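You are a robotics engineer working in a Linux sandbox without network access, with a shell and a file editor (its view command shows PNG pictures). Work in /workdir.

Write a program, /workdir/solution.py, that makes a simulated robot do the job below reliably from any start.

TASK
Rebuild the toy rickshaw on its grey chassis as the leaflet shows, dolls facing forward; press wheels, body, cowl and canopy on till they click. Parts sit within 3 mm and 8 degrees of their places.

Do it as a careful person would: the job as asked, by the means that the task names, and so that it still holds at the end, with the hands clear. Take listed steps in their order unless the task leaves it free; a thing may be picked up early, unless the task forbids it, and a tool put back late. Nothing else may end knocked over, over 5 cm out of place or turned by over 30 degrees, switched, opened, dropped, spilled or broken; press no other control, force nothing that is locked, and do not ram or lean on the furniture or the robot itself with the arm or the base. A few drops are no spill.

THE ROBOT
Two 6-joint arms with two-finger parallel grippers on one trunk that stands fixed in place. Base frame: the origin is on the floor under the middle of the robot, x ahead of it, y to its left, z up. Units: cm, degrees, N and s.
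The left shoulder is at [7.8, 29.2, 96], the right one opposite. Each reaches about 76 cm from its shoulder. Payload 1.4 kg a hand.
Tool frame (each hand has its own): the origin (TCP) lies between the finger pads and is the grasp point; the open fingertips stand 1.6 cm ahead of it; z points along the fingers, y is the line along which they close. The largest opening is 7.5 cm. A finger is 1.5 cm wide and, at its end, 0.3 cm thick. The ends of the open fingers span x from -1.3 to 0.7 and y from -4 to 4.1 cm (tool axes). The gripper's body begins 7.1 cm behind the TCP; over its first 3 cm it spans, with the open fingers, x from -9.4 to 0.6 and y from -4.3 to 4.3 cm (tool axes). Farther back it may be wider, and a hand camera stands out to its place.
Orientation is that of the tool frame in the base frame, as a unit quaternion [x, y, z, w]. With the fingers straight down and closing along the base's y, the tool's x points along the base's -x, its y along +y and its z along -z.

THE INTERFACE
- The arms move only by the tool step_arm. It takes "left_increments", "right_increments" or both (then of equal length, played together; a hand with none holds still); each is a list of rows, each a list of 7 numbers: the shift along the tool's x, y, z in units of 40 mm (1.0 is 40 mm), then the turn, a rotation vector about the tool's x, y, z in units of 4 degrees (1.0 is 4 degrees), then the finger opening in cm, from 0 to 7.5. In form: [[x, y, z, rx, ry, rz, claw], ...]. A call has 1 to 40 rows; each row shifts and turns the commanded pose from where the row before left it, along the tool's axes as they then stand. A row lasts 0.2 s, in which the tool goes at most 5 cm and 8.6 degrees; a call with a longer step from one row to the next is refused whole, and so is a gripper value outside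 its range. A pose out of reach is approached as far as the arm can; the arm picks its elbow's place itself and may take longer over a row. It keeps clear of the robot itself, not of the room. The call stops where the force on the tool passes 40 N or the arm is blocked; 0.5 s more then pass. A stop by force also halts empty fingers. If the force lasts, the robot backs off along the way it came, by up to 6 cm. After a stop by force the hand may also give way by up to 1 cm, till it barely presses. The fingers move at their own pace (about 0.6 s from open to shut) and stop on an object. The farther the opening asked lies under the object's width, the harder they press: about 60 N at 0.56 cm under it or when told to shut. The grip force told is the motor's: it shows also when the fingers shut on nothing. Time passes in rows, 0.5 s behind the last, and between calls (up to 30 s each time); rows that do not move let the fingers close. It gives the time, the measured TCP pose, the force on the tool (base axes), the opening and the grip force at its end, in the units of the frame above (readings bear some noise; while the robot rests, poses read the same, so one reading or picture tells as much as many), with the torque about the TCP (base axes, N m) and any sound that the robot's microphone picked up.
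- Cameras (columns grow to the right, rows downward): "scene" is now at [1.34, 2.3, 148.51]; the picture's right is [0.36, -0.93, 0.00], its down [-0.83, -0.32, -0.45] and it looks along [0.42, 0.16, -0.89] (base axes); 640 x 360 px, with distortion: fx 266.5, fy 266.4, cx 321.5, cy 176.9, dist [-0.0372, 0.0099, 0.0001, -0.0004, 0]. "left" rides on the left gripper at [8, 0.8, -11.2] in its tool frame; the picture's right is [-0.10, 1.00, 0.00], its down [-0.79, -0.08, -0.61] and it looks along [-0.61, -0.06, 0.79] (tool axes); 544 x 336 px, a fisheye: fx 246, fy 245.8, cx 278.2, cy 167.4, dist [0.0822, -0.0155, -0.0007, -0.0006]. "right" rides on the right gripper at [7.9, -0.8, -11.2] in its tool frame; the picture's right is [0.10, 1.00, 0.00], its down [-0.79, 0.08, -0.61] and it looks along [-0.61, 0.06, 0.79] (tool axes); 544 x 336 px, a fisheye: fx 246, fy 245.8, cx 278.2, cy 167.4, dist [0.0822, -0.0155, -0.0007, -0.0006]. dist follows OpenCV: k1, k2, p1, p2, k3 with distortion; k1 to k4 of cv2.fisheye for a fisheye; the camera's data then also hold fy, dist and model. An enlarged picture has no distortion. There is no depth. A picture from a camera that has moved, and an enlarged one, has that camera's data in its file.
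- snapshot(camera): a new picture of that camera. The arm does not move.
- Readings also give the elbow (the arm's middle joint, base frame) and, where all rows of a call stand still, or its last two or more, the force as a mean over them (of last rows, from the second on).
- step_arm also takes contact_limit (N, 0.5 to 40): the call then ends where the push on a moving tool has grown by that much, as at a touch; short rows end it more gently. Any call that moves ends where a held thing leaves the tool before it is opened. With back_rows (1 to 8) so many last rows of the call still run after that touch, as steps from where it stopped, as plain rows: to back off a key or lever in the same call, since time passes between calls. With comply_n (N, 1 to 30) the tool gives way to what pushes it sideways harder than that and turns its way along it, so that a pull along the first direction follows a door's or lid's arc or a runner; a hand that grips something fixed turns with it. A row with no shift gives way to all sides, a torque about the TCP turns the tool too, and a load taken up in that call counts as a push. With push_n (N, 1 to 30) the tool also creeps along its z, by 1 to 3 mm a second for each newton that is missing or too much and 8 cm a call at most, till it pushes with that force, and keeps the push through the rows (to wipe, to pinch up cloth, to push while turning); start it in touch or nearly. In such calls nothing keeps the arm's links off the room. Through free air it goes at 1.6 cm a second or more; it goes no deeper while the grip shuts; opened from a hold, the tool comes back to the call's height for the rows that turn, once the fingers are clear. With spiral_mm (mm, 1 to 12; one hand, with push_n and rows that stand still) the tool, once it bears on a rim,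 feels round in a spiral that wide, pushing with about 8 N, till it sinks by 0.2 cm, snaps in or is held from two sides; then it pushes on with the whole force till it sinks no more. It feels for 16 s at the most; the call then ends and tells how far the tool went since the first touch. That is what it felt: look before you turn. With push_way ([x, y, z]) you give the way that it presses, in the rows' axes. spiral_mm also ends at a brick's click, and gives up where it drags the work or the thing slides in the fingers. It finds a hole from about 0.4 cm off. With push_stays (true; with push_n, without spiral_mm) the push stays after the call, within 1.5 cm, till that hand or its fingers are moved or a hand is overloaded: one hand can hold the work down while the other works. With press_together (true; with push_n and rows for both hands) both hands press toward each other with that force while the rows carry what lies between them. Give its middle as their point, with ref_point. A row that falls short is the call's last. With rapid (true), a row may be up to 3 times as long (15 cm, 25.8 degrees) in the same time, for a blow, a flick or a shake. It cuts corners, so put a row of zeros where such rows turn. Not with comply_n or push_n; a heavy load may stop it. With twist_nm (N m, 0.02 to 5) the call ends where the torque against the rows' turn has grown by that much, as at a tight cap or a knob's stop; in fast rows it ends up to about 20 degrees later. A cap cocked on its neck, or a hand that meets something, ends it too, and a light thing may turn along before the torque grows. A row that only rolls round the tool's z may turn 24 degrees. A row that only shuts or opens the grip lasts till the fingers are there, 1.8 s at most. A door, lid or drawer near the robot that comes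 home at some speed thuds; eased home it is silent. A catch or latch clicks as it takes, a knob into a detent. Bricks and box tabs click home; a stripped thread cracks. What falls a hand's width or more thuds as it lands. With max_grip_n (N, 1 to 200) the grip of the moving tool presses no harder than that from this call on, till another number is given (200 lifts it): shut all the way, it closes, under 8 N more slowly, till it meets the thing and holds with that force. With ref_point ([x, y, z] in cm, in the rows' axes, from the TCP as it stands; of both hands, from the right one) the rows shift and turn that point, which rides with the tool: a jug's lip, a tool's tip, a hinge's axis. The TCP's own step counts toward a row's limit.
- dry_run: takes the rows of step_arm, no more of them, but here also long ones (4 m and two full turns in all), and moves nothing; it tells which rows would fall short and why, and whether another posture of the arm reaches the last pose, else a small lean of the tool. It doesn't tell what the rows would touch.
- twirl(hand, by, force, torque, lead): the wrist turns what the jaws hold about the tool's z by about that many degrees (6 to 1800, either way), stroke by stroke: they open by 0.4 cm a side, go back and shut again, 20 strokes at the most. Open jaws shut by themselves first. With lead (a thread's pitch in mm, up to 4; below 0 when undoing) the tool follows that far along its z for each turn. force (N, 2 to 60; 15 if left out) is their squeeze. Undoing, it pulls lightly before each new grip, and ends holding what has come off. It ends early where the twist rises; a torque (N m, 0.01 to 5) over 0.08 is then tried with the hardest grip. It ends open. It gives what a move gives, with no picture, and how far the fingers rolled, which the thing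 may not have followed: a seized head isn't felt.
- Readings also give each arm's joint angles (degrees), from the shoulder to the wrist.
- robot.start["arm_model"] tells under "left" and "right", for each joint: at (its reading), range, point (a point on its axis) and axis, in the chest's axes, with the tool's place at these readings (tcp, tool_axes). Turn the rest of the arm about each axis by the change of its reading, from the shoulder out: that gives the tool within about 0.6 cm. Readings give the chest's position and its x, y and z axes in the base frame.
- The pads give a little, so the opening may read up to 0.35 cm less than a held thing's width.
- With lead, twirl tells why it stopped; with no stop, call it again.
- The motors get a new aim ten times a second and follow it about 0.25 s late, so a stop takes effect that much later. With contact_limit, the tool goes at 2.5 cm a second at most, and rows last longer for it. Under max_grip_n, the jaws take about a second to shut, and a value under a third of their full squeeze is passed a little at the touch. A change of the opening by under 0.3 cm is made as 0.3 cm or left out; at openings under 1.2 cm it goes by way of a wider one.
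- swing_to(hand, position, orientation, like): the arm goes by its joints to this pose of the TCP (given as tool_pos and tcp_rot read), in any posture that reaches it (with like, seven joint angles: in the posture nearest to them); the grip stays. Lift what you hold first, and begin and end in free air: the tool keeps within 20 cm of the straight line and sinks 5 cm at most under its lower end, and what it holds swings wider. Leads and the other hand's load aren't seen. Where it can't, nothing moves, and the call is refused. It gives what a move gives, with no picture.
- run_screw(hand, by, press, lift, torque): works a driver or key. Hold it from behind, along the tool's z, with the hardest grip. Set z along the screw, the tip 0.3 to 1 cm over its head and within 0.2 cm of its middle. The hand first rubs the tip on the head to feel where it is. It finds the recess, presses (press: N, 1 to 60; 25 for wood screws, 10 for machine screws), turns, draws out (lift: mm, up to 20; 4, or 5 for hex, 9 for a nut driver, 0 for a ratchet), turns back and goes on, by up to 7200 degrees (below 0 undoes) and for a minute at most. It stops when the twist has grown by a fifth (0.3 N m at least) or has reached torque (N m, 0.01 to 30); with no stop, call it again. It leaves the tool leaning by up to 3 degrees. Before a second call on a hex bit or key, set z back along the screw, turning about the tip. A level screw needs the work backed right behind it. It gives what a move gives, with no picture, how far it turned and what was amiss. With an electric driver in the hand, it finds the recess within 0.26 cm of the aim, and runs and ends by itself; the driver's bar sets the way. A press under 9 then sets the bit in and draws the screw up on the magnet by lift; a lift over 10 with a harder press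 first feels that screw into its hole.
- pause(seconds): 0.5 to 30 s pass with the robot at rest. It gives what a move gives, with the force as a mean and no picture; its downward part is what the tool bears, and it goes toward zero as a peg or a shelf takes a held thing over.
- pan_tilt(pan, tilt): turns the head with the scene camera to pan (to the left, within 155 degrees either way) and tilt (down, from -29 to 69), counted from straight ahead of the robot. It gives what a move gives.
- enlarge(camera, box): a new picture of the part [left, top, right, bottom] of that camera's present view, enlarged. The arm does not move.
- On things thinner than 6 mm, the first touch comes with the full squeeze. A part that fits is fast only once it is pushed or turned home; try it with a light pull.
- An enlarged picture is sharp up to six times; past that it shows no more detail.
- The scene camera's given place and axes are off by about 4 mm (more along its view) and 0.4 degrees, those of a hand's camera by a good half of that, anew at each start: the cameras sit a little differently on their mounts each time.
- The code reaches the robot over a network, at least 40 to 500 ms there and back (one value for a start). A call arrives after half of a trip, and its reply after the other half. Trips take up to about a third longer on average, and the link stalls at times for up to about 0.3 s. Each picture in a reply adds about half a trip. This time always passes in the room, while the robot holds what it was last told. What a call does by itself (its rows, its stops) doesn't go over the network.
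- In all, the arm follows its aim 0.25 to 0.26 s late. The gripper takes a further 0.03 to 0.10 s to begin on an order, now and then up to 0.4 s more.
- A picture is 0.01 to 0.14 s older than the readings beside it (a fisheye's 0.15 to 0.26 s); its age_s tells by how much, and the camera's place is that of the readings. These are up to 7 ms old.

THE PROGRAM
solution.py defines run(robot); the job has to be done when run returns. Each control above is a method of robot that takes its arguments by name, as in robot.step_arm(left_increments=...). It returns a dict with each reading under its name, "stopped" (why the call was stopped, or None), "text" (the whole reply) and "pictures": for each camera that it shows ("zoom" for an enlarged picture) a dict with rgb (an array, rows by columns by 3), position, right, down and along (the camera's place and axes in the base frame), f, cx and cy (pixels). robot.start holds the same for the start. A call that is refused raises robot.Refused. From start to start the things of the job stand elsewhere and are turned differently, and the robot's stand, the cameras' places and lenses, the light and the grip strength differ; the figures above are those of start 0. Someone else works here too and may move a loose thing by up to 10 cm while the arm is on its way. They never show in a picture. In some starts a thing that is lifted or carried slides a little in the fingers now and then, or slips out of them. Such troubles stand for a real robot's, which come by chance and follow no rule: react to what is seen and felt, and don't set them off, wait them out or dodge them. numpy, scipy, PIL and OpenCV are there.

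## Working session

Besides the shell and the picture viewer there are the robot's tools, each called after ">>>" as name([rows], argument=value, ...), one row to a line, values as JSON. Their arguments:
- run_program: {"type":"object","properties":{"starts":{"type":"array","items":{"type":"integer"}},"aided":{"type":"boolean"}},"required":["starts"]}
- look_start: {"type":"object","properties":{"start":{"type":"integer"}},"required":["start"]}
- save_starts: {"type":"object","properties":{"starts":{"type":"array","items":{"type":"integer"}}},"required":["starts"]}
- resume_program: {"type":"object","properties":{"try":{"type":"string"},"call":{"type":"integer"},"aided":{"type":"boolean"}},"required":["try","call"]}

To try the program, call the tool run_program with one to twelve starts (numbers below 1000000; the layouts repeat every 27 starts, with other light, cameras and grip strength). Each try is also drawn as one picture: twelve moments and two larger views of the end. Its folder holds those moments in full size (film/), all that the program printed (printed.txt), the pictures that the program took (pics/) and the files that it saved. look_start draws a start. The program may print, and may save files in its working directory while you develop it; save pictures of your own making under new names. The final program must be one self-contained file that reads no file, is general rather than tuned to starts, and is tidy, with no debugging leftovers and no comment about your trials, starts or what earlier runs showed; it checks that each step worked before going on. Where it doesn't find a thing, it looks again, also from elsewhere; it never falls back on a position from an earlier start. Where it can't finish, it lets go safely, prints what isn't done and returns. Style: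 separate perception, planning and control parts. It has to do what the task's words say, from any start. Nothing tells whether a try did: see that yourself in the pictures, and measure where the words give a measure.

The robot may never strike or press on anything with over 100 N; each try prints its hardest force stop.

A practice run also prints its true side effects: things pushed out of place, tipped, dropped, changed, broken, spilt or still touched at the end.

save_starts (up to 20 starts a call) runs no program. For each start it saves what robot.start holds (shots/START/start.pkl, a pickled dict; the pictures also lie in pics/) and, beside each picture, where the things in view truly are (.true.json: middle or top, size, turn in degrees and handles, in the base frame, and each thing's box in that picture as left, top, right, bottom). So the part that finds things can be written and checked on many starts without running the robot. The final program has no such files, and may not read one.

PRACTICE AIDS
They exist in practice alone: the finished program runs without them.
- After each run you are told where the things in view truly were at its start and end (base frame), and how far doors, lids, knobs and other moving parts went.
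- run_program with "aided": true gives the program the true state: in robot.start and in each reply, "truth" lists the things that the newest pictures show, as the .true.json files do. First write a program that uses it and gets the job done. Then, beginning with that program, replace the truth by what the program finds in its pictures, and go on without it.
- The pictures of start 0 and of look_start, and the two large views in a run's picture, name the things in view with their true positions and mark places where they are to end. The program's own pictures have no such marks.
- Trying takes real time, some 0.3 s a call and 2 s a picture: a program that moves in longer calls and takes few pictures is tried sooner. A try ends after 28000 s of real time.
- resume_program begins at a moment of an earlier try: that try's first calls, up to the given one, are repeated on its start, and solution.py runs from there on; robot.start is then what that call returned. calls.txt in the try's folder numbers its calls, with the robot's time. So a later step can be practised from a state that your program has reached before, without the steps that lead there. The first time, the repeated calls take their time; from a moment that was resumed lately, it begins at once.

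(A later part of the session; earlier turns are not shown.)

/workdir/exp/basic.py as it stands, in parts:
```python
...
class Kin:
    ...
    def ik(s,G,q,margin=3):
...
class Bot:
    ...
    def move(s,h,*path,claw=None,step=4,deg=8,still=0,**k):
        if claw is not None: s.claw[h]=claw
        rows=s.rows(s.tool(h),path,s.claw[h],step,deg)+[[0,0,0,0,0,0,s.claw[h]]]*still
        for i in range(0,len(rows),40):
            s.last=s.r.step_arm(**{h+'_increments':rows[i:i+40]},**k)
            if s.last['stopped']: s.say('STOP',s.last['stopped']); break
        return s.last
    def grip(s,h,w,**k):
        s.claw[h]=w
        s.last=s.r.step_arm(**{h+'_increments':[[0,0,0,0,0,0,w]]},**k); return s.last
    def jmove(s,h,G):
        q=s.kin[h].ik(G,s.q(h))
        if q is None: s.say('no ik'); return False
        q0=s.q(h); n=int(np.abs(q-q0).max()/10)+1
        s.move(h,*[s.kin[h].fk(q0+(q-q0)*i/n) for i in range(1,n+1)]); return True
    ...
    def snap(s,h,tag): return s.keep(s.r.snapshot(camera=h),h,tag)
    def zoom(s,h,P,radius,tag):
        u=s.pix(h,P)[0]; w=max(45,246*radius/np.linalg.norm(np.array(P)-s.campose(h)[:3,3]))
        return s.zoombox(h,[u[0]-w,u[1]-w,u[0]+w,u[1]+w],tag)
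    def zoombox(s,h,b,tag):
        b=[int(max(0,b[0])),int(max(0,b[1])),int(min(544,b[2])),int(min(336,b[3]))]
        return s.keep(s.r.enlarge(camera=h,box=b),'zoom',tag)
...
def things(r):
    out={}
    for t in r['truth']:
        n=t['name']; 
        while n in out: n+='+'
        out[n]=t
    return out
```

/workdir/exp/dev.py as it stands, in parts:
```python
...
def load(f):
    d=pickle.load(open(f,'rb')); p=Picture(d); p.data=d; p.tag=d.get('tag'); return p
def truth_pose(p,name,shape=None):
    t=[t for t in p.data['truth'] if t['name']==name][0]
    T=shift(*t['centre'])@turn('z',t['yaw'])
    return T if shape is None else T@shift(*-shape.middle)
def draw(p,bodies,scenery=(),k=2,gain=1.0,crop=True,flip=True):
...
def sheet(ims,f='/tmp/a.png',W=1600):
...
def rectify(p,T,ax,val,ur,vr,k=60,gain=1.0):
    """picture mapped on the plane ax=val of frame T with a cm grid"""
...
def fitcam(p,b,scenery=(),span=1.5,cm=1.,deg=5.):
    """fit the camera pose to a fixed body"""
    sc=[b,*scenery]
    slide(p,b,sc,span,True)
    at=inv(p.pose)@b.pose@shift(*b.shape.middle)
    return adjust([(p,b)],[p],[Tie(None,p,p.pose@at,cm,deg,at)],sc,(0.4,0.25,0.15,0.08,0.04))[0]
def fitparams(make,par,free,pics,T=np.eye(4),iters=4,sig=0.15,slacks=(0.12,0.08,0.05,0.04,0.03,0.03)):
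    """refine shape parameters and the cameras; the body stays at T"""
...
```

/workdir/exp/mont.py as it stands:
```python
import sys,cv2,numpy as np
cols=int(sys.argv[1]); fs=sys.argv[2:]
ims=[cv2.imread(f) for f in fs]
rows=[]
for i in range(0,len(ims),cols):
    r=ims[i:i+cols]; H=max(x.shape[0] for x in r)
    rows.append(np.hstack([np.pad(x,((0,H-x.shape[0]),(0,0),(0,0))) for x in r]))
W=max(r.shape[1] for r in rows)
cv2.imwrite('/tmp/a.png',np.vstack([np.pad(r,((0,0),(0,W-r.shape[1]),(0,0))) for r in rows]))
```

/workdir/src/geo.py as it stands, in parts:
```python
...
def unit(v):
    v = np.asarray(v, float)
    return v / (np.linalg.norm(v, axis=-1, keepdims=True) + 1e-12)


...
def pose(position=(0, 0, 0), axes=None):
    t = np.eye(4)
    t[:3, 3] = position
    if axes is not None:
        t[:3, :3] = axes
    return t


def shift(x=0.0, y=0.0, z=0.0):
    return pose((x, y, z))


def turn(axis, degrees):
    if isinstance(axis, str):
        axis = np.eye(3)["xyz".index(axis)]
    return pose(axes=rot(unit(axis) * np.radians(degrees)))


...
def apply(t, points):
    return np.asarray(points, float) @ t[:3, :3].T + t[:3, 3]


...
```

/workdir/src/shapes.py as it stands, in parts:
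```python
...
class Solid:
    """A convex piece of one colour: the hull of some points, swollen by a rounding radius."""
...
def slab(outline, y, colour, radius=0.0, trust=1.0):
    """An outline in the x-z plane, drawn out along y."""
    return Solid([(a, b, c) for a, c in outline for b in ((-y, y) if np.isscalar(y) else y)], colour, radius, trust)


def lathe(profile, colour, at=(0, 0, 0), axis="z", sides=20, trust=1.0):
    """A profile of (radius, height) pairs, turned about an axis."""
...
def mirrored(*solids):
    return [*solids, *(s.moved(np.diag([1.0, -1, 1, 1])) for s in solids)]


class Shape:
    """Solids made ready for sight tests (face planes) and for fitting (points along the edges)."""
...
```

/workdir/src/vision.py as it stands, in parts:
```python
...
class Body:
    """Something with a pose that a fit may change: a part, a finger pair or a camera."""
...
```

View /tmp/a.png

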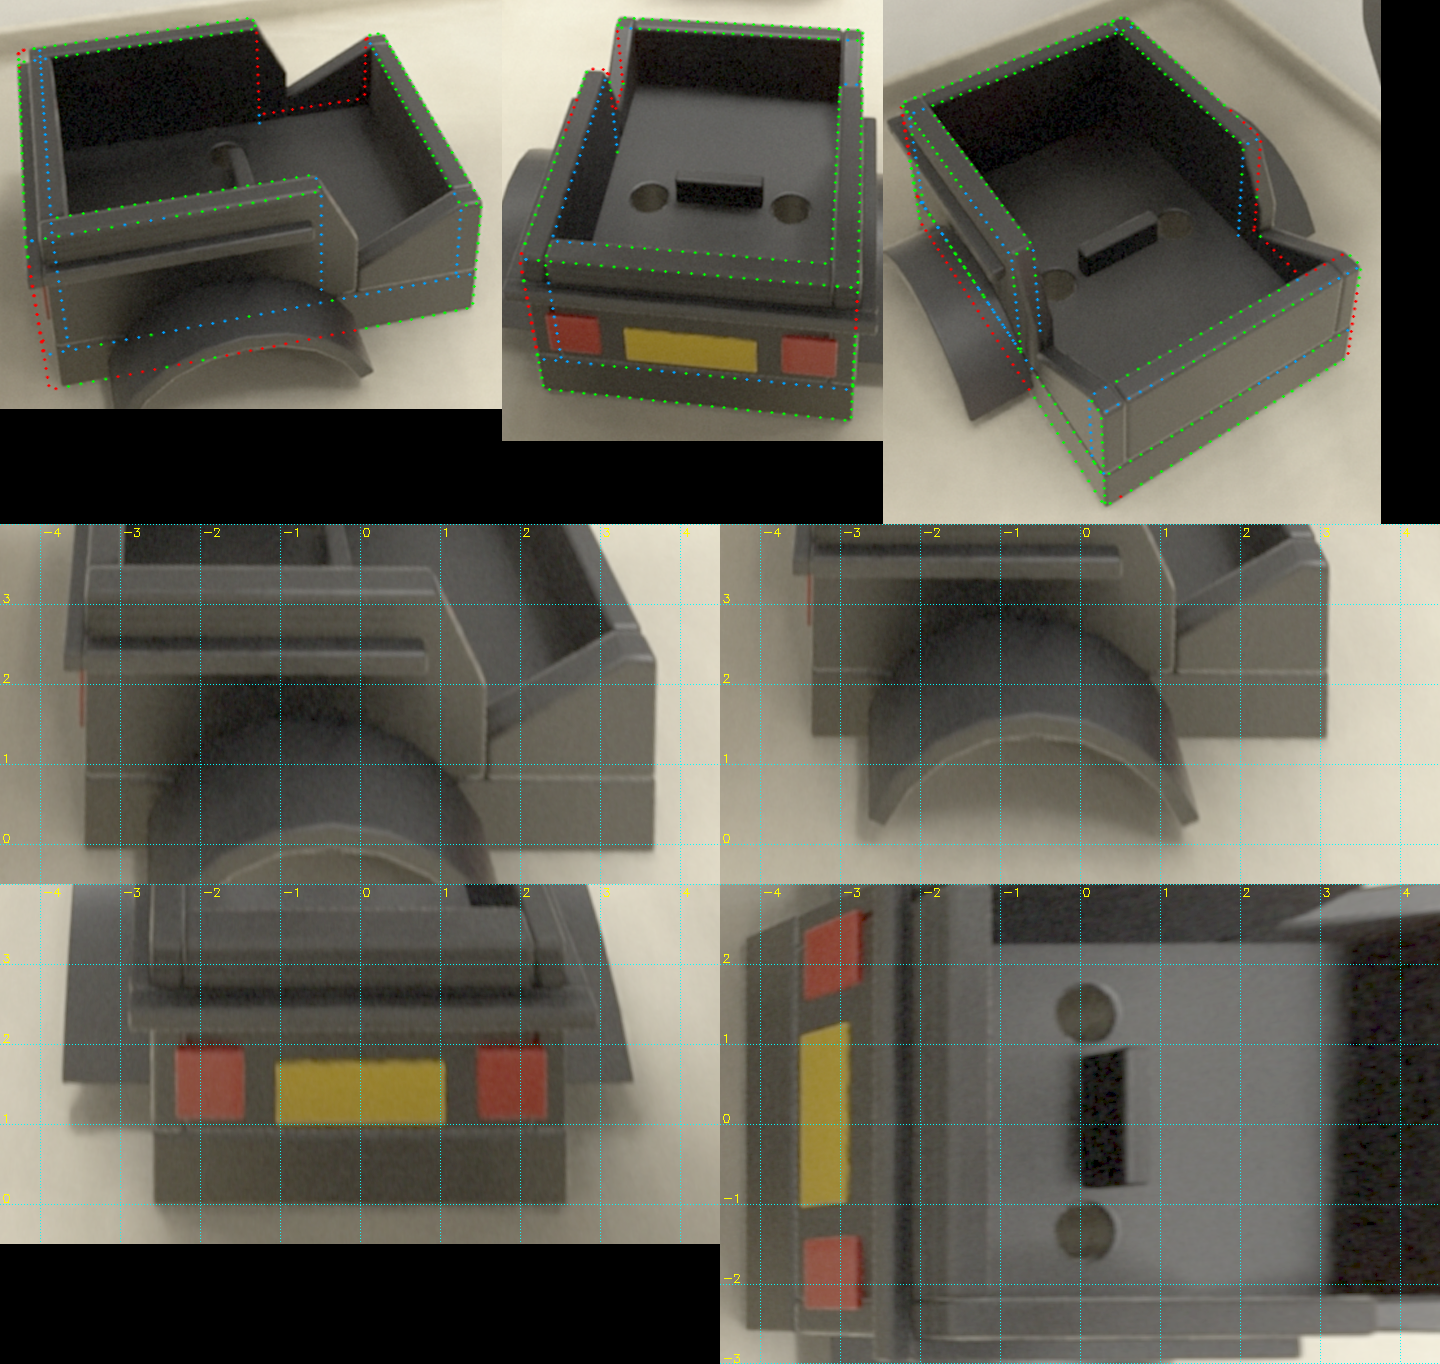

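```bash
cd /workdir; cat > exp/pm.py <<'EOF'
import sys; sys.path.insert(0,'/workdir/exp')
from dev import *
D='/workdir/runs/007_start0/'
def arc(cx,cz,r0,r1,a0,a1,n,y,col,trust=1.):
    A=np.radians(np.linspace(a0,a1,n+1))
    return [slab([(cx+r*np.cos(a),cz+r*np.sin(a)) for a in A[i:i+2] for r in(r0,r1)],y,col,trust=trust) for i in range(n)]
def peg(x,y,z0,z1,col,r=.3,t=.18,c=.17): return lathe([(r,z0),(r,z1-c),(t,z1)],col,(x,y,0),sides=12)
def disc(x,y,z,r,col='hole'): return lathe([(r,z-.02),(r,z+.005)],col,(x,y,0),sides=12)
def body(x0,x1,w,t,fl,h,x2,x3,h3,h4,h2,lz0,lz1,lw,lx,fx,fz,r0,r1,a,fw,hy,hr,kw,kl,kh,rad,ty0,ty1,tz0,tz1,pw,pz0,pz1):
    return [box((x0,x1),w,(0,fl),'black'),box((x0,x0+t),w,(fl,h),'black',rad),box((x1-t,x1),w,(fl,h2),'black',rad),
      box((x0-lw,x0),w+lw,(lz0,lz1),'black'),box(kw,kl,(fl,kh),'black'),box((x0-.03,x0),pw,(pz0,pz1),'yellow'),
      *mirrored(slab([(x0,fl),(x0,h),(x2,h),(x3,h3),(x3,fl)],(w-t,w),'black'),slab([(x3,fl),(x3,h4),(x1-t,h2),(x1,h2),(x1,fl)],(w-t,w),'black'),
        box((x0,lx),(w,w+lw),(lz0,lz1),'black'),*arc(fx,fz,r0,r1,a*100,180-a*100,6,(w,fw),'black'),disc(0,hy,fl,hr,'black'),box((x0-.06,x0),(ty0,ty1),(tz0,tz1),'red'))]
P_body=dict(x0=-3.5,x1=3.6,w=2.53,t=.36,fl=.9,h=3.2,x2=.9,x3=1.5,h3=2.,h4=1.3,h2=2.3,lz0=2.4,lz1=2.6,lw=.25,lx=.85,fx=-.6,fz=-.55,r0=1.9,r1=2.15,a=.25,fw=3.7,hy=1.3,hr=.36,kw=.15,kl=.8,kh=1.45,rad=.03,ty0=1.45,ty1=2.25,tz0=1.1,tz1=1.95,pw=1.05,pz0=1.05,pz1=1.8)
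def bench(x0,x1,w,h,bx0,bx1,bw,bh,rad,brad,ph,pr,lean):
    return [box((x0,x1),w,(0,h),'red',rad),Solid([(x+l,y,z) for x in(bx0+brad,bx1-brad) for y in(-bw+brad,bw-brad) for z,l in((h+brad,0),(bh-brad,lean))],'red',brad),peg(0,0,h,ph,'red',pr)]
P_bench=dict(x0=-1.45,x1=1.45,w=2.05,h=1.1,bx0=-1.45,bx1=-.85,bw=2.05,bh=4.,rad=.12,brad=.2,ph=1.9,pr=.3,lean=0.)
def seat(x0,x1,w,h,bx0,bx1,bw,bh,bz,rad,brad,ph,pr):
    return [box((x0,x1),w,(0,h),'brown',rad),box((bx0,bx1),bw,(bz,bh),'brown',brad),peg(0,0,h,ph,'brown',pr)]
P_seat=dict(x0=-1.15,x1=1.15,w=1.5,h=1.9,bx0=-1.5,bx1=-1.1,bw=1.5,bh=3.2,bz=1.,rad=.08,brad=.12,ph=2.7,pr=.3)
def cowl(x0,x1,w,h,hx,hr,ly,lz,lr,ld,fw,a0,a1,a2,a3,b1,b2,b3,t):
    pts=[(x1,a0),(b1,a1),(b2,a2),(b3,a3)]
    return [box((x0,x1),w,(0,h),'black'),disc(hx,0,h,hr),*mirrored(lathe([(lr,x1),(lr*.8,x1+ld*.7),(lr*.3,x1+ld)],'lamp',(0,ly,lz),'x',12)),
      *[slab([p,q,(q[0],q[1]-t),(p[0],p[1]-t)],fw,'orange') for p,q in zip(pts,pts[1:])]]
P_cowl=dict(x0=-1.3,x1=1.1,w=2.5,h=2.7,hx=-.6,hr=.28,ly=1.95,lz=1.9,lr=.4,ld=.2,fw=1.55,a0=1.7,a1=1.75,a2=1.4,a3=.9,b1=2.4,b2=3.4,b3=4.,t=.25)
def case(l,w,h,rad,s0,s1,e):
    return [box(l,w,(0,h),'blue',rad),box((s0,s1),w+e,(0,h+e),'strap'),box((-s1,-s0),w+e,(0,h+e),'strap')]
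P_case=dict(l=1.9,w=1.27,h=1.57,rad=.12,s0=1.25,s1=1.55,e=.03)
def doll(col):
    def make(r0,r1,z1,r2,z2,r3,z3,hz,hr):
        A=np.radians(np.linspace(-75,90,12))
        return [lathe([(r0,0),(r1,z1),(r2,z2),(r3,z3),(.3,z3+.2)],col),lathe([(hr*np.cos(a)+1e-3,hz+hr*np.sin(a)) for a in A],'hair')]
    return make
P_doll=dict(r0=.9,r1=.88,z1=1.6,r2=.8,z2=2.1,r3=.6,z3=2.45,hz=3.25,hr=.75)
def wheel(r,h,c,c2,rh,hh,rc,hc):
    return [lathe([(r-c,0),(r,c2),(r,h-c2),(r-c,h)],'black',sides=32),lathe([(rh,h-.1),(rh,hh)],'hub',sides=24),lathe([(rc,h),(rc,hc)],'hub',sides=12)]
P_wheel=dict(r=1.7,h=1.,c=.15,c2=.15,rh=1.1,hh=1.01,rc=.4,hc=1.1)
def run(name,tag,make,par,fixed,off,k=1.2,gain=1.5,extra=(),span=1.0):
    pics=[load(f) for f in sorted(glob.glob(D+f'v_{tag}?.pkl'))]
    T=truth_pose(pics[0],name)@shift(*off); b=Body(Shape(make(**par)),T)
    for p in pics: fitcam(p,b,span=span,cm=.5,deg=1.5)
    print(name); b=fitparams(make,par,[k for k in par if k not in fixed],pics,T,7,0.2,(0.2,0.15,0.1,0.06,0.04,0.03))
    return [draw(p,[b],k=k,gain=gain) for p in pics],pics,b
if __name__=='__main__':
    ims=[]
    ims+=run('rear body','bo',body,P_body,['x0','x1','rad'],(.05,0,-1.6),1.2,1.8)[0]
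    ims+=run('rear bench','be',bench,P_bench,['bh','lean'],(0,0,-2),.9)[0]
    ims+=run('driver seat','se',seat,P_seat,['bh'],(.15,0,-1.6),.9,1.8)[0]
    ims+=run('front cowl','co',cowl,P_cowl,['w','x0'],(-1.35,0,-1.35),1.)[0]
    ims+=run('toy suitcase','su',case,P_case,['l'],(0,0,-.8),1.)[0]
    ims+=run('driver doll','dd',doll('green'),dict(P_doll),['r0'],(0,0,-2),1.)[0][1:]
    ims+=run('passenger doll','pd',doll('pink'),dict(P_doll),['r0'],(0,0,-2),1.)[0][:1]
    sheet(ims,W=1800)
EOF
python3 exp/pm.py
```

```text
rear body
[0.85, 0.93, 0.89] w=2.540(0.01) t=0.393(0.01) fl=0.985(0.02) h=3.191(0.03) x2=0.881(0.03) x3=1.466(0.04) h3=1.998(0.11) h4=1.334(0.05) h2=2.416(0.03) lz0=2.443(0.03) lz1=2.740(0.03) lw=0.258(0.01) lx=0.671(0.07) fx=-0.624(0.02) fz=-0.420(0.07) r0=2.186(0.06) r1=2.210(0.07) a=0.204(0.02) fw=3.776(0.02) hy=1.327(0.06) hr=0.386(0.04) kw=0.010(0.07) kl=0.815(0.05) kh=1.445(0.09) ty0=1.430(0.03) ty1=2.272(0.03) tz0=1.131(0.04) tz1=2.028(0.05) pw=1.041(0.03) pz0=1.024(0.04) pz1=1.802(0.04)
rear bench
[0.72, 0.67, 0.29, 0.83] x0=-1.493(0.09) x1=1.530(0.09) w=2.024(0.05) h=1.092(0.11) bx0=-1.488(0.10) bx1=-0.749(0.08) bw=2.072(0.06) rad=0.074(0.16) brad=0.149(0.19) ph=1.880(0.10) pr=0.295(0.03)
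driver seat
[0.99, 0.93, 0.99] x0=-1.200(0.04) x1=1.174(0.04) w=1.485(0.03) h=1.979(0.06) bx0=-1.481(0.05) bx1=-1.103(0.05) bw=1.480(0.03) bz=0.960(0.11) rad=0.087(0.09) brad=0.123(0.13) ph=2.764(0.06) pr=0.292(0.02)
front cowl
[0.77, 0.91, 0.31] x1=1.085(0.02) h=2.639(0.04) hx=-0.704(0.03) hr=0.284(0.02) ly=2.013(0.02) lz=1.919(0.05) lr=0.420(0.02) ld=0.214(0.04) fw=1.611(0.01) a0=1.686(0.06) a1=1.777(0.05) a2=1.600(0.06) a3=1.167(0.07) b1=2.198(0.06) b2=3.514(0.06) b3=4.138(0.06) t=0.325(0.04)
toy suitcase
[0.99, 0.92] w=1.298(0.01) h=1.608(0.05) rad=0.105(0.07) s0=1.239(0.01) s1=1.576(0.01) e=0.036(0.03)
driver doll
[0.96, 0.78, 0.92, 0.82] r1=0.907(0.03) z1=1.602(0.14) r2=0.824(0.03) z2=2.102(0.11) r3=0.600(0.20) z3=2.450(0.20) hz=3.283(0.10) hr=0.846(0.02)
passenger doll
[0.96, 0.98, 0.95] r1=0.940(0.02) z1=1.634(0.13) r2=0.855(0.03) z2=2.185(0.08) r3=0.600(0.20) z3=2.450(0.20) hz=3.347(0.08) hr=0.877(0.02)
```

View /tmp/a.png

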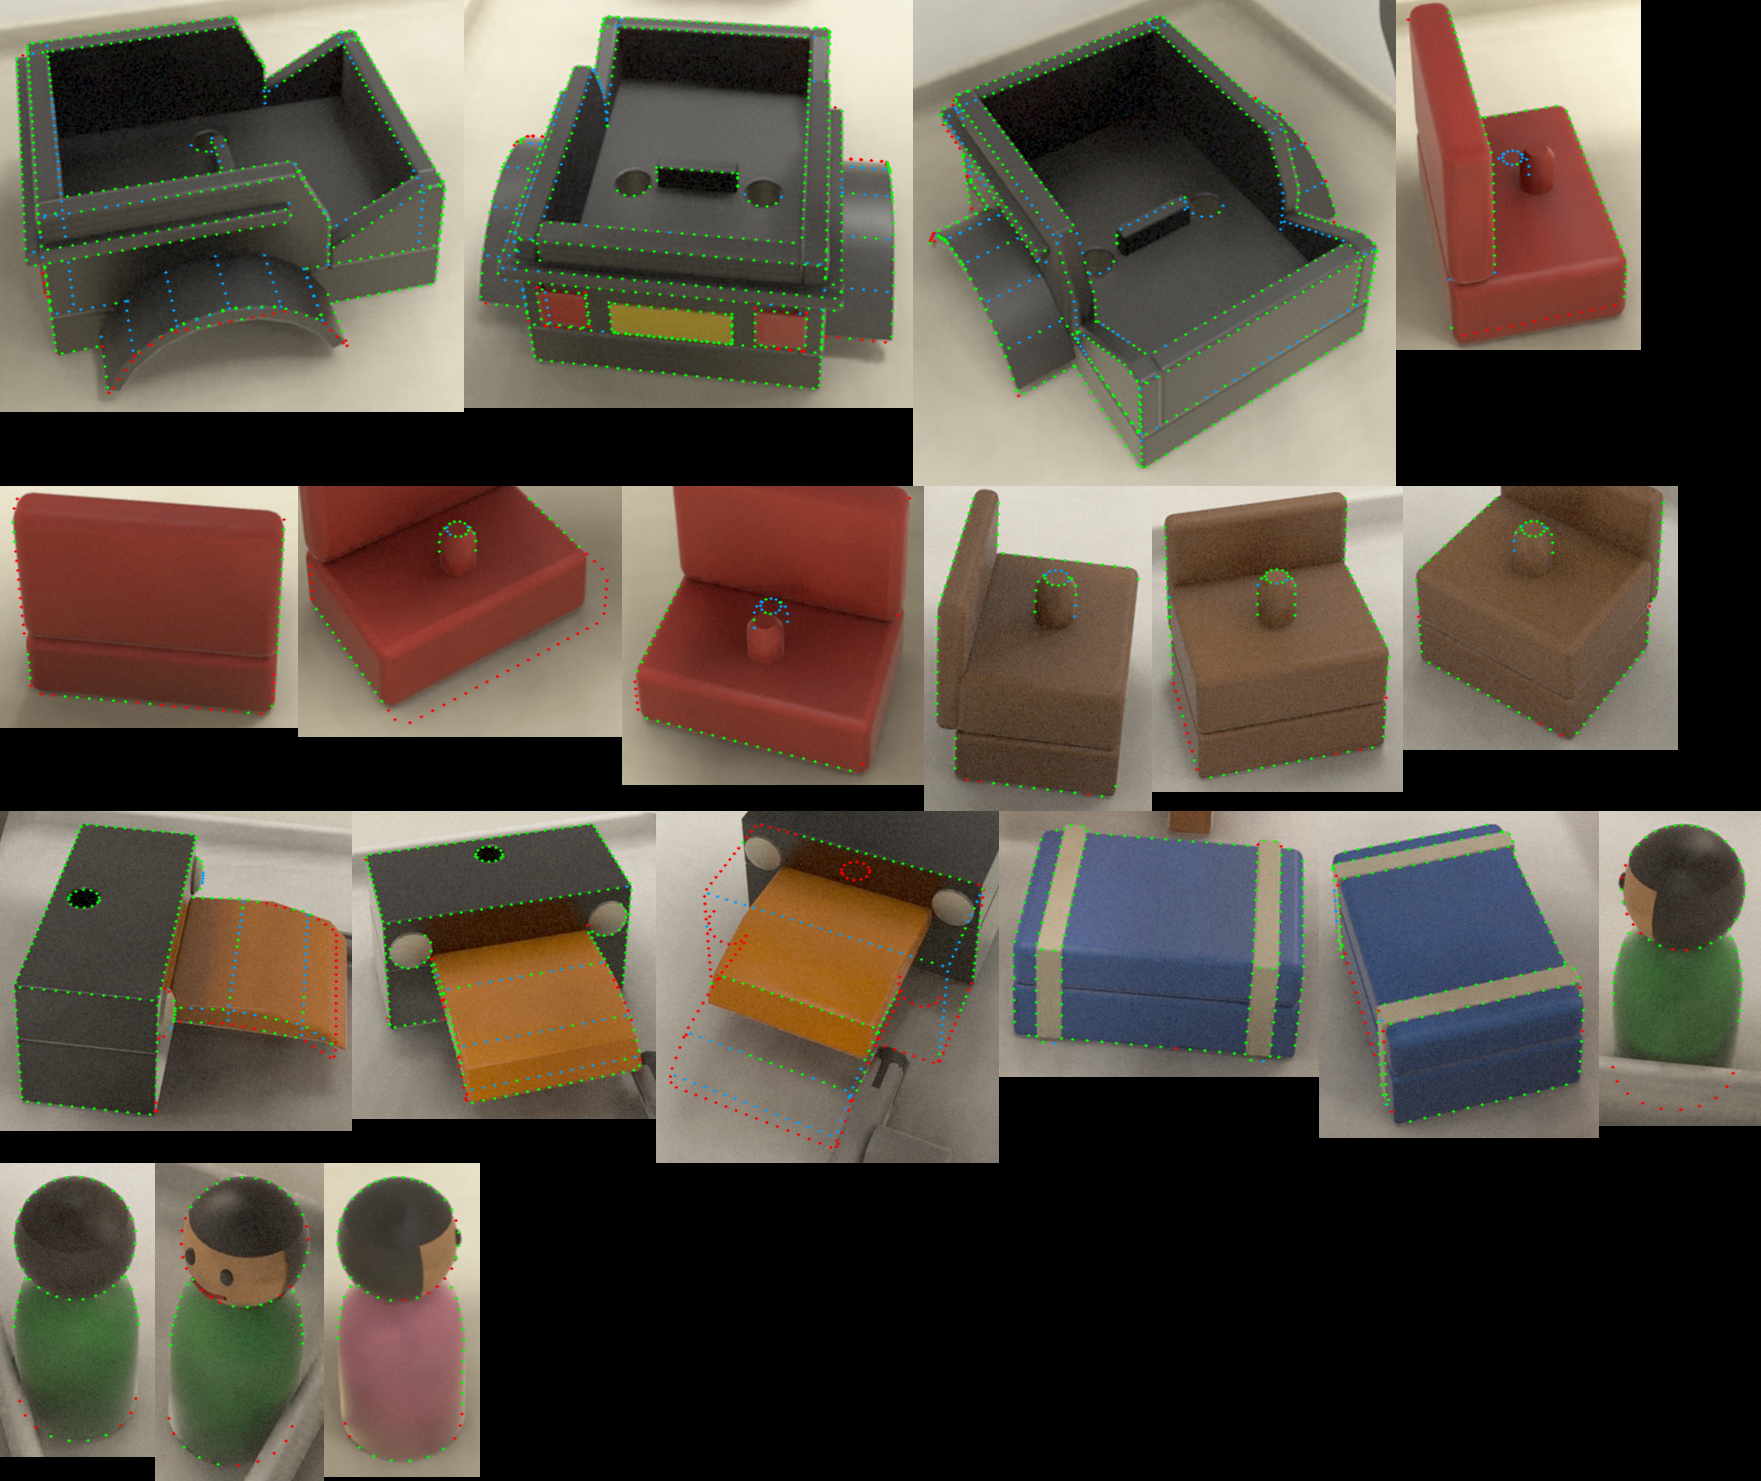

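```bash
cd /workdir; cat >> exp/pm.py <<'EOF'
def canopy(x0,x1,w,h,ry,rz,rx,rxz,e,sx,f0,f1,fw,ft,fb,fu,kx,kl,kw,kh,wy,wz0,wz1,fr):
    A=np.radians(np.linspace(0,90,5))
    def ring(x,top): return [(x,s*(w-ry+ry*np.cos(a)),z) for s in(-1,1) for a in A for z in [top-rz+rz*np.sin(a)]]+[(x,s*w,e) for s in(-1,1)]
    roof=sum([ring(x0+rx-rx*np.cos(a),h-rxz+rxz*np.sin(a)) for a in A],[])+ring(x1-1.,h)+ring(x1,h-fr)
    return [Solid(roof,'orange'),box((x0,x0+.2),w,(0,e),'orange'),box((f0,f1),fw,(0,fb),'orange'),box((f0,f1),fw,(fu,e+.3),'orange'),
      box((kx-kl,kx+kl),kw,(h,kh),'orange'),box((x0-.02,x0),wy,(wz0,wz1),'black'),
      *mirrored(box((x0,sx),(w-.2,w),(0,e),'orange'),box((f0,f1),(fw-ft,fw),(0,e),'orange'))]
P_can=dict(x0=-6.6,x1=6.6,w=2.85,h=5.8,ry=.8,rz=.8,rx=1.,rxz=.5,e=4.4,sx=-2.6,f0=5.8,f1=6.4,fw=2.5,ft=.4,fb=.6,fu=4.2,kx=-2.,kl=.8,kw=.3,kh=6.4,wy=1.3,wz0=2.2,wz1=3.7,fr=.3)
EOF
python3 - <<'EOF'
s=open('/workdir/exp/pm.py').read()
i=s.index("if __name__"); j=s.index("def canopy")
open('/workdir/exp/pm.py','w').write(s[:i]+s[j:])
EOF
cat > /tmp/t.py <<'EOF'
import sys; sys.path.insert(0,'/workdir/exp')
from pm import *
ims,pics,b=run('rickshaw canopy','ca',canopy,P_can,['x0','x1'],(0,0,-3.2),1.2,1.1,span=1.5)
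T=b.pose
ims+=[rectify(pics[0],T,'y',-2.85,(-7.5,7.5),(-.5,7),55),rectify(pics[1],T,'x',P_can['f1'],(-3.5,3.5),(-.5,7),55),rectify(pics[2],T,'x',-6.6,(-3.5,3.5),(-.5,7),55)]
sheet(ims,W=1800)
EOF
python3 /tmp/t.py
```

```text
rickshaw canopy
[0.52, 0.66, 0.78, 0.53] w=2.914(0.03) h=5.750(0.07) ry=0.822(0.17) rz=0.825(0.12) rx=1.007(0.19) rxz=0.551(0.12) e=4.412(0.07) sx=-2.420(0.05) f0=6.008(0.05) f1=6.634(0.05) fw=2.441(0.03) ft=0.351(0.03) fb=0.622(0.04) fu=4.201(0.20) kx=-1.884(0.09) kl=0.775(0.09) kw=0.416(0.05) kh=6.483(0.07) wy=1.415(0.03) wz0=2.280(0.05) wz1=3.763(0.07) fr=0.415(0.09)
```

View /tmp/a.png

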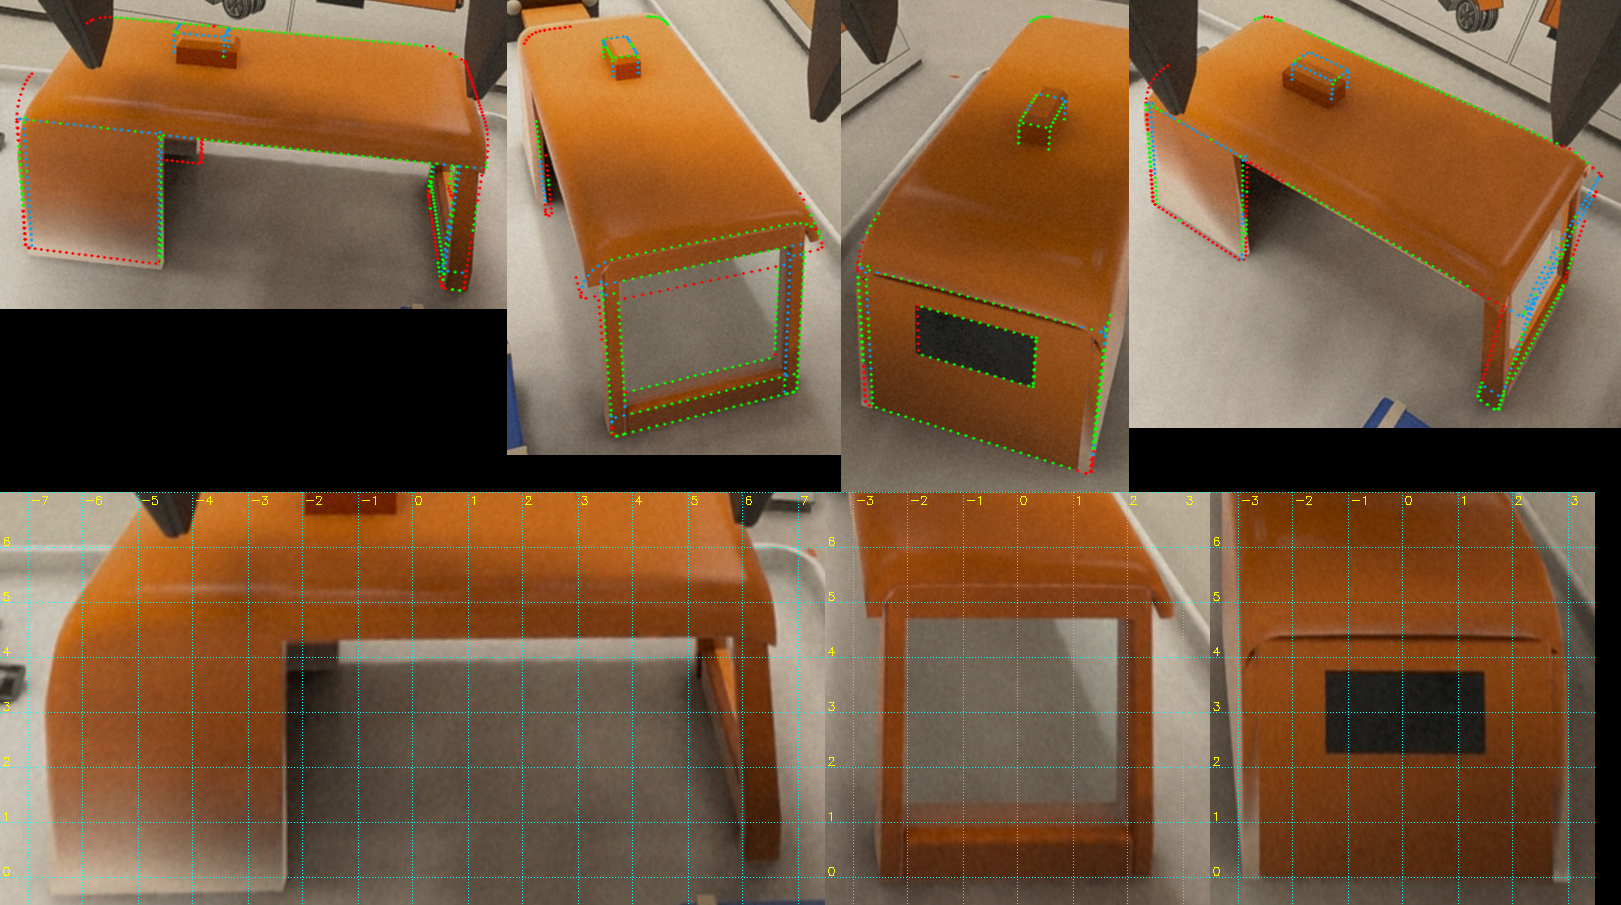

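```bash
cd /workdir
cat > solution.py <<'EOF'
import sys; sys.path.insert(0,'/workdir/exp')
from basic import *
def run(robot):
    b=Bot(robot); T=things(robot.start); rng=np.random.default_rng(1)
    pickle.dump(robot.start,open('start.pkl','wb'))
    P=T['rickshaw chassis']['centre']; down=turn('y',180)[:3,:3]
    b.jmove('right',pose([28,-35,98],down)); b.jmove('left',pose([28,35,98],down))
    for h,sg in (('left',1),('right',-1)):
        n=0; first=None
        while n<20:
            yaw=rng.uniform(-150,150); tilt=rng.uniform(0,45); az=rng.uniform(-180,180)
            R=(turn([-np.sin(np.radians(az)),np.cos(np.radians(az)),0],-tilt)@turn('z',yaw)@turn('y',180))[:3,:3]
            c=b.cam[h][:3,3]; p=c+unit(np.array([3,0,3])-c)*rng.uniform(22,27)
            G=pose(np.array(P)-R@p,R)
            if n%4==3: G=first
            q=b.kin[h].ik(G,b.q(h),6)
            if q is None or G[2,3]<84 or apply(G,[-9.4,0,-7])[2]<86 or apply(G,[10,0,-11])[2]<86: continue
            if max(apply(G,x)[0] for x in([0,0,0],[-10,0,-7],[10,0,-11],[-5,0,-25]))>58: continue
            if first is None: first=G
            b.jmove(h,G); b.move(h,G,still=1)
            b.zoom(h,P,11,f'{h}{n:02d}'); n+=1
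        b.jmove(h,pose([28,35*sg,98],down))
    for w in (7.5,3.0,0.0):
        b.grip('left',w); b.zoombox('left',[170,90,390,310],f'ownL{w}')
    b.grip('left',7.5); b.zoombox('right',[170,90,390,310],f'ownR')
    R=(turn('z',-80)@turn('y',90+35))[:3,:3]
    b.jmove('left',pose([30,14,95],R))
    for i,yaw in enumerate((0,45,90,135,-45)):
        b.jmove('right',pose([36,-10,88],turn('z',yaw)[:3,:3]@down))
        if i==0: b.snap('left','gripf')
        b.zoom('left',[36,-10,95],16,f'grip{i}')
        b.zoom('left',[36,-10,89],6,f'tip{i}')
EOF
```

```text
(no output)
```

>>> run_program(starts=[0,6], aided=true)

```text
start 0: the program ran to its end; ended at 258 s after 149 calls; force stops 0; side effects: none; picture: runs/008_start0/film.png
truly, at the start (base frame, cm): rickshaw chassis middle [34.5, 14.9, 75.0], turned -17.0 degrees; rear bench middle [48.3, 48.0, 76.4], turned -82.0 degrees; passenger doll middle [49.4, 40.1, 76.4], turned -82.0 degrees; driver seat middle [39.2, 0.0, 76.0], turned -91.0 degrees; driver doll middle [34.3, -22.9, 76.4], turned 77.0 degrees; handlebar middle [52.2, -5.7, 74.9], turned -90.0 degrees; toy suitcase middle [43.2, -23.0, 75.2], turned 90.0 degrees; rickshaw wheel middle [36.7, 57.9, 74.9], turned -82.0 degrees; rickshaw wheel middle [37.7, 51.0, 74.9], turned -82.0 degrees; rickshaw wheel middle [38.7, 44.0, 74.9], turned -82.0 degrees; rickshaw wheel middle [39.8, 37.1, 74.9], turned -82.0 degrees; rear body middle [46.8, 57.5, 76.0], turned -82.0 degrees; front cowl middle [49.4, -1.5, 75.7], turned -91.0 degrees; rickshaw canopy middle [49.1, -17.0, 77.6], turned -91.0 degrees; white parts tray middle [44.2, -11.2, 74.8], turned -91.0 degrees; cream parts tray middle [44.0, 48.4, 74.7], turned -82.0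 degrees
truly, at the end (base frame, cm): rickshaw chassis middle [34.5, 14.9, 75.0], turned -17.0 degrees; driver seat middle [39.2, 0.0, 76.0], turned -91.0 degrees; driver doll middle [34.3, -22.9, 76.4], turned 77.0 degrees; handlebar middle [52.2, -5.7, 74.9], turned -90.0 degrees; toy suitcase middle [43.2, -23.0, 75.2], turned 90.0 degrees; rickshaw wheel middle [37.7, 51.0, 74.9], turned -82.0 degrees; rickshaw wheel middle [38.7, 44.0, 74.9], turned -82.0 degrees; rickshaw wheel middle [39.8, 37.1, 74.9], turned -82.0 degrees; front cowl middle [49.4, -1.5, 75.7], turned -91.0 degrees; rickshaw canopy middle [49.1, -17.0, 77.6], turned -91.0 degrees; white parts tray middle [44.2, -11.2, 74.8], turned -91.0 degrees; rickshaw leaflet middle [70.9, -8.7, 87.3], turned -98.0 degrees; cream parts tray middle [44.0, 48.4, 74.7], turned -82.0 degrees

start 6: the program ran to its end; ended at 248 s after 148 calls; force stops 0; side effects: none; picture: runs/008_start6/film.png
truly, at the start (base frame, cm): rickshaw chassis middle [34.5, 15.0, 75.0], turned 35.0 degrees; rear bench middle [50.2, 40.2, 76.4], turned -90.0 degrees; passenger doll middle [50.2, 32.2, 76.4], turned -90.0 degrees; driver seat middle [37.7, -7.4, 76.0], turned -89.0 degrees; driver doll middle [41.1, -17.8, 76.4], turned -134.0 degrees; handlebar middle [55.5, -26.0, 74.5], turned -90.0 degrees; toy suitcase middle [33.8, -30.0, 75.2], turned -92.0 degrees; rickshaw wheel middle [40.1, 51.6, 74.9], turned -90.0 degrees; rickshaw wheel middle [40.1, 44.6, 74.9], turned -90.0 degrees; rickshaw wheel middle [40.2, 37.6, 74.9], turned -90.0 degrees; rickshaw wheel middle [40.2, 30.6, 74.9], turned -90.0 degrees; rear body middle [50.1, 49.8, 76.0], turned -90.0 degrees; front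 cowl middle [47.9, -8.6, 75.7], turned -89.0 degrees; rickshaw canopy middle [47.4, -19.4, 77.6], turned 90.0 degrees; white parts tray middle [43.0, -18.5, 74.8], turned -89.0 degrees; rickshaw leaflet middle [67.0, -11.8, 87.3], turned -91.0 degrees
truly, at the end (base frame, cm): rickshaw chassis middle [34.5, 15.0, 75.0], turned 35.0 degrees; rear bench middle [50.2, 40.2, 76.4], turned -90.0 degrees; passenger doll middle [50.2, 32.2, 76.4], turned -90.0 degrees; driver seat middle [37.7, -7.4, 76.0], turned -89.0 degrees; driver doll middle [41.1, -17.8, 76.4], turned -134.0 degrees; toy suitcase middle [33.8, -30.0, 75.2], turned -92.0 degrees; rickshaw wheel middle [40.1, 51.6, 74.9], turned -90.0 degrees; rickshaw wheel middle [40.1, 44.6, 74.9], turned -90.0 degrees; rickshaw wheel middle [40.2, 37.6, 74.9], turned -90.0 degrees; rickshaw wheel middle [40.2, 30.6, 74.9], turned -90.0 degrees; rear body middle [50.1, 49.8, 76.0], turned -90.0 degrees; front cowl middle [47.9, -8.6, 75.7], turned -89.0 degrees; rickshaw canopy middle [47.4, -19.4, 77.6], turned 90.0 degrees; white parts tray middle [43.0, -18.5, 74.8], turned -89.0 degrees; rickshaw leaflet middle [67.0, -11.8, 87.3], turned -91.0 degrees; cream parts tray middle [46.0, 41.2, 74.7], turned -90.0 degrees
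```

```bash
cd /workdir; ls -d runs/* | tail -2; d=$(ls -d runs/* | tail -1); cat $d/log.txt; python3 exp/mont.py 3 $d/v_grip[0-2].png $d/v_tip0.png $d/v_tip2.png $d/v_ownL3.0.png
```

```text
runs/008_start0
runs/008_start6
no ik
```

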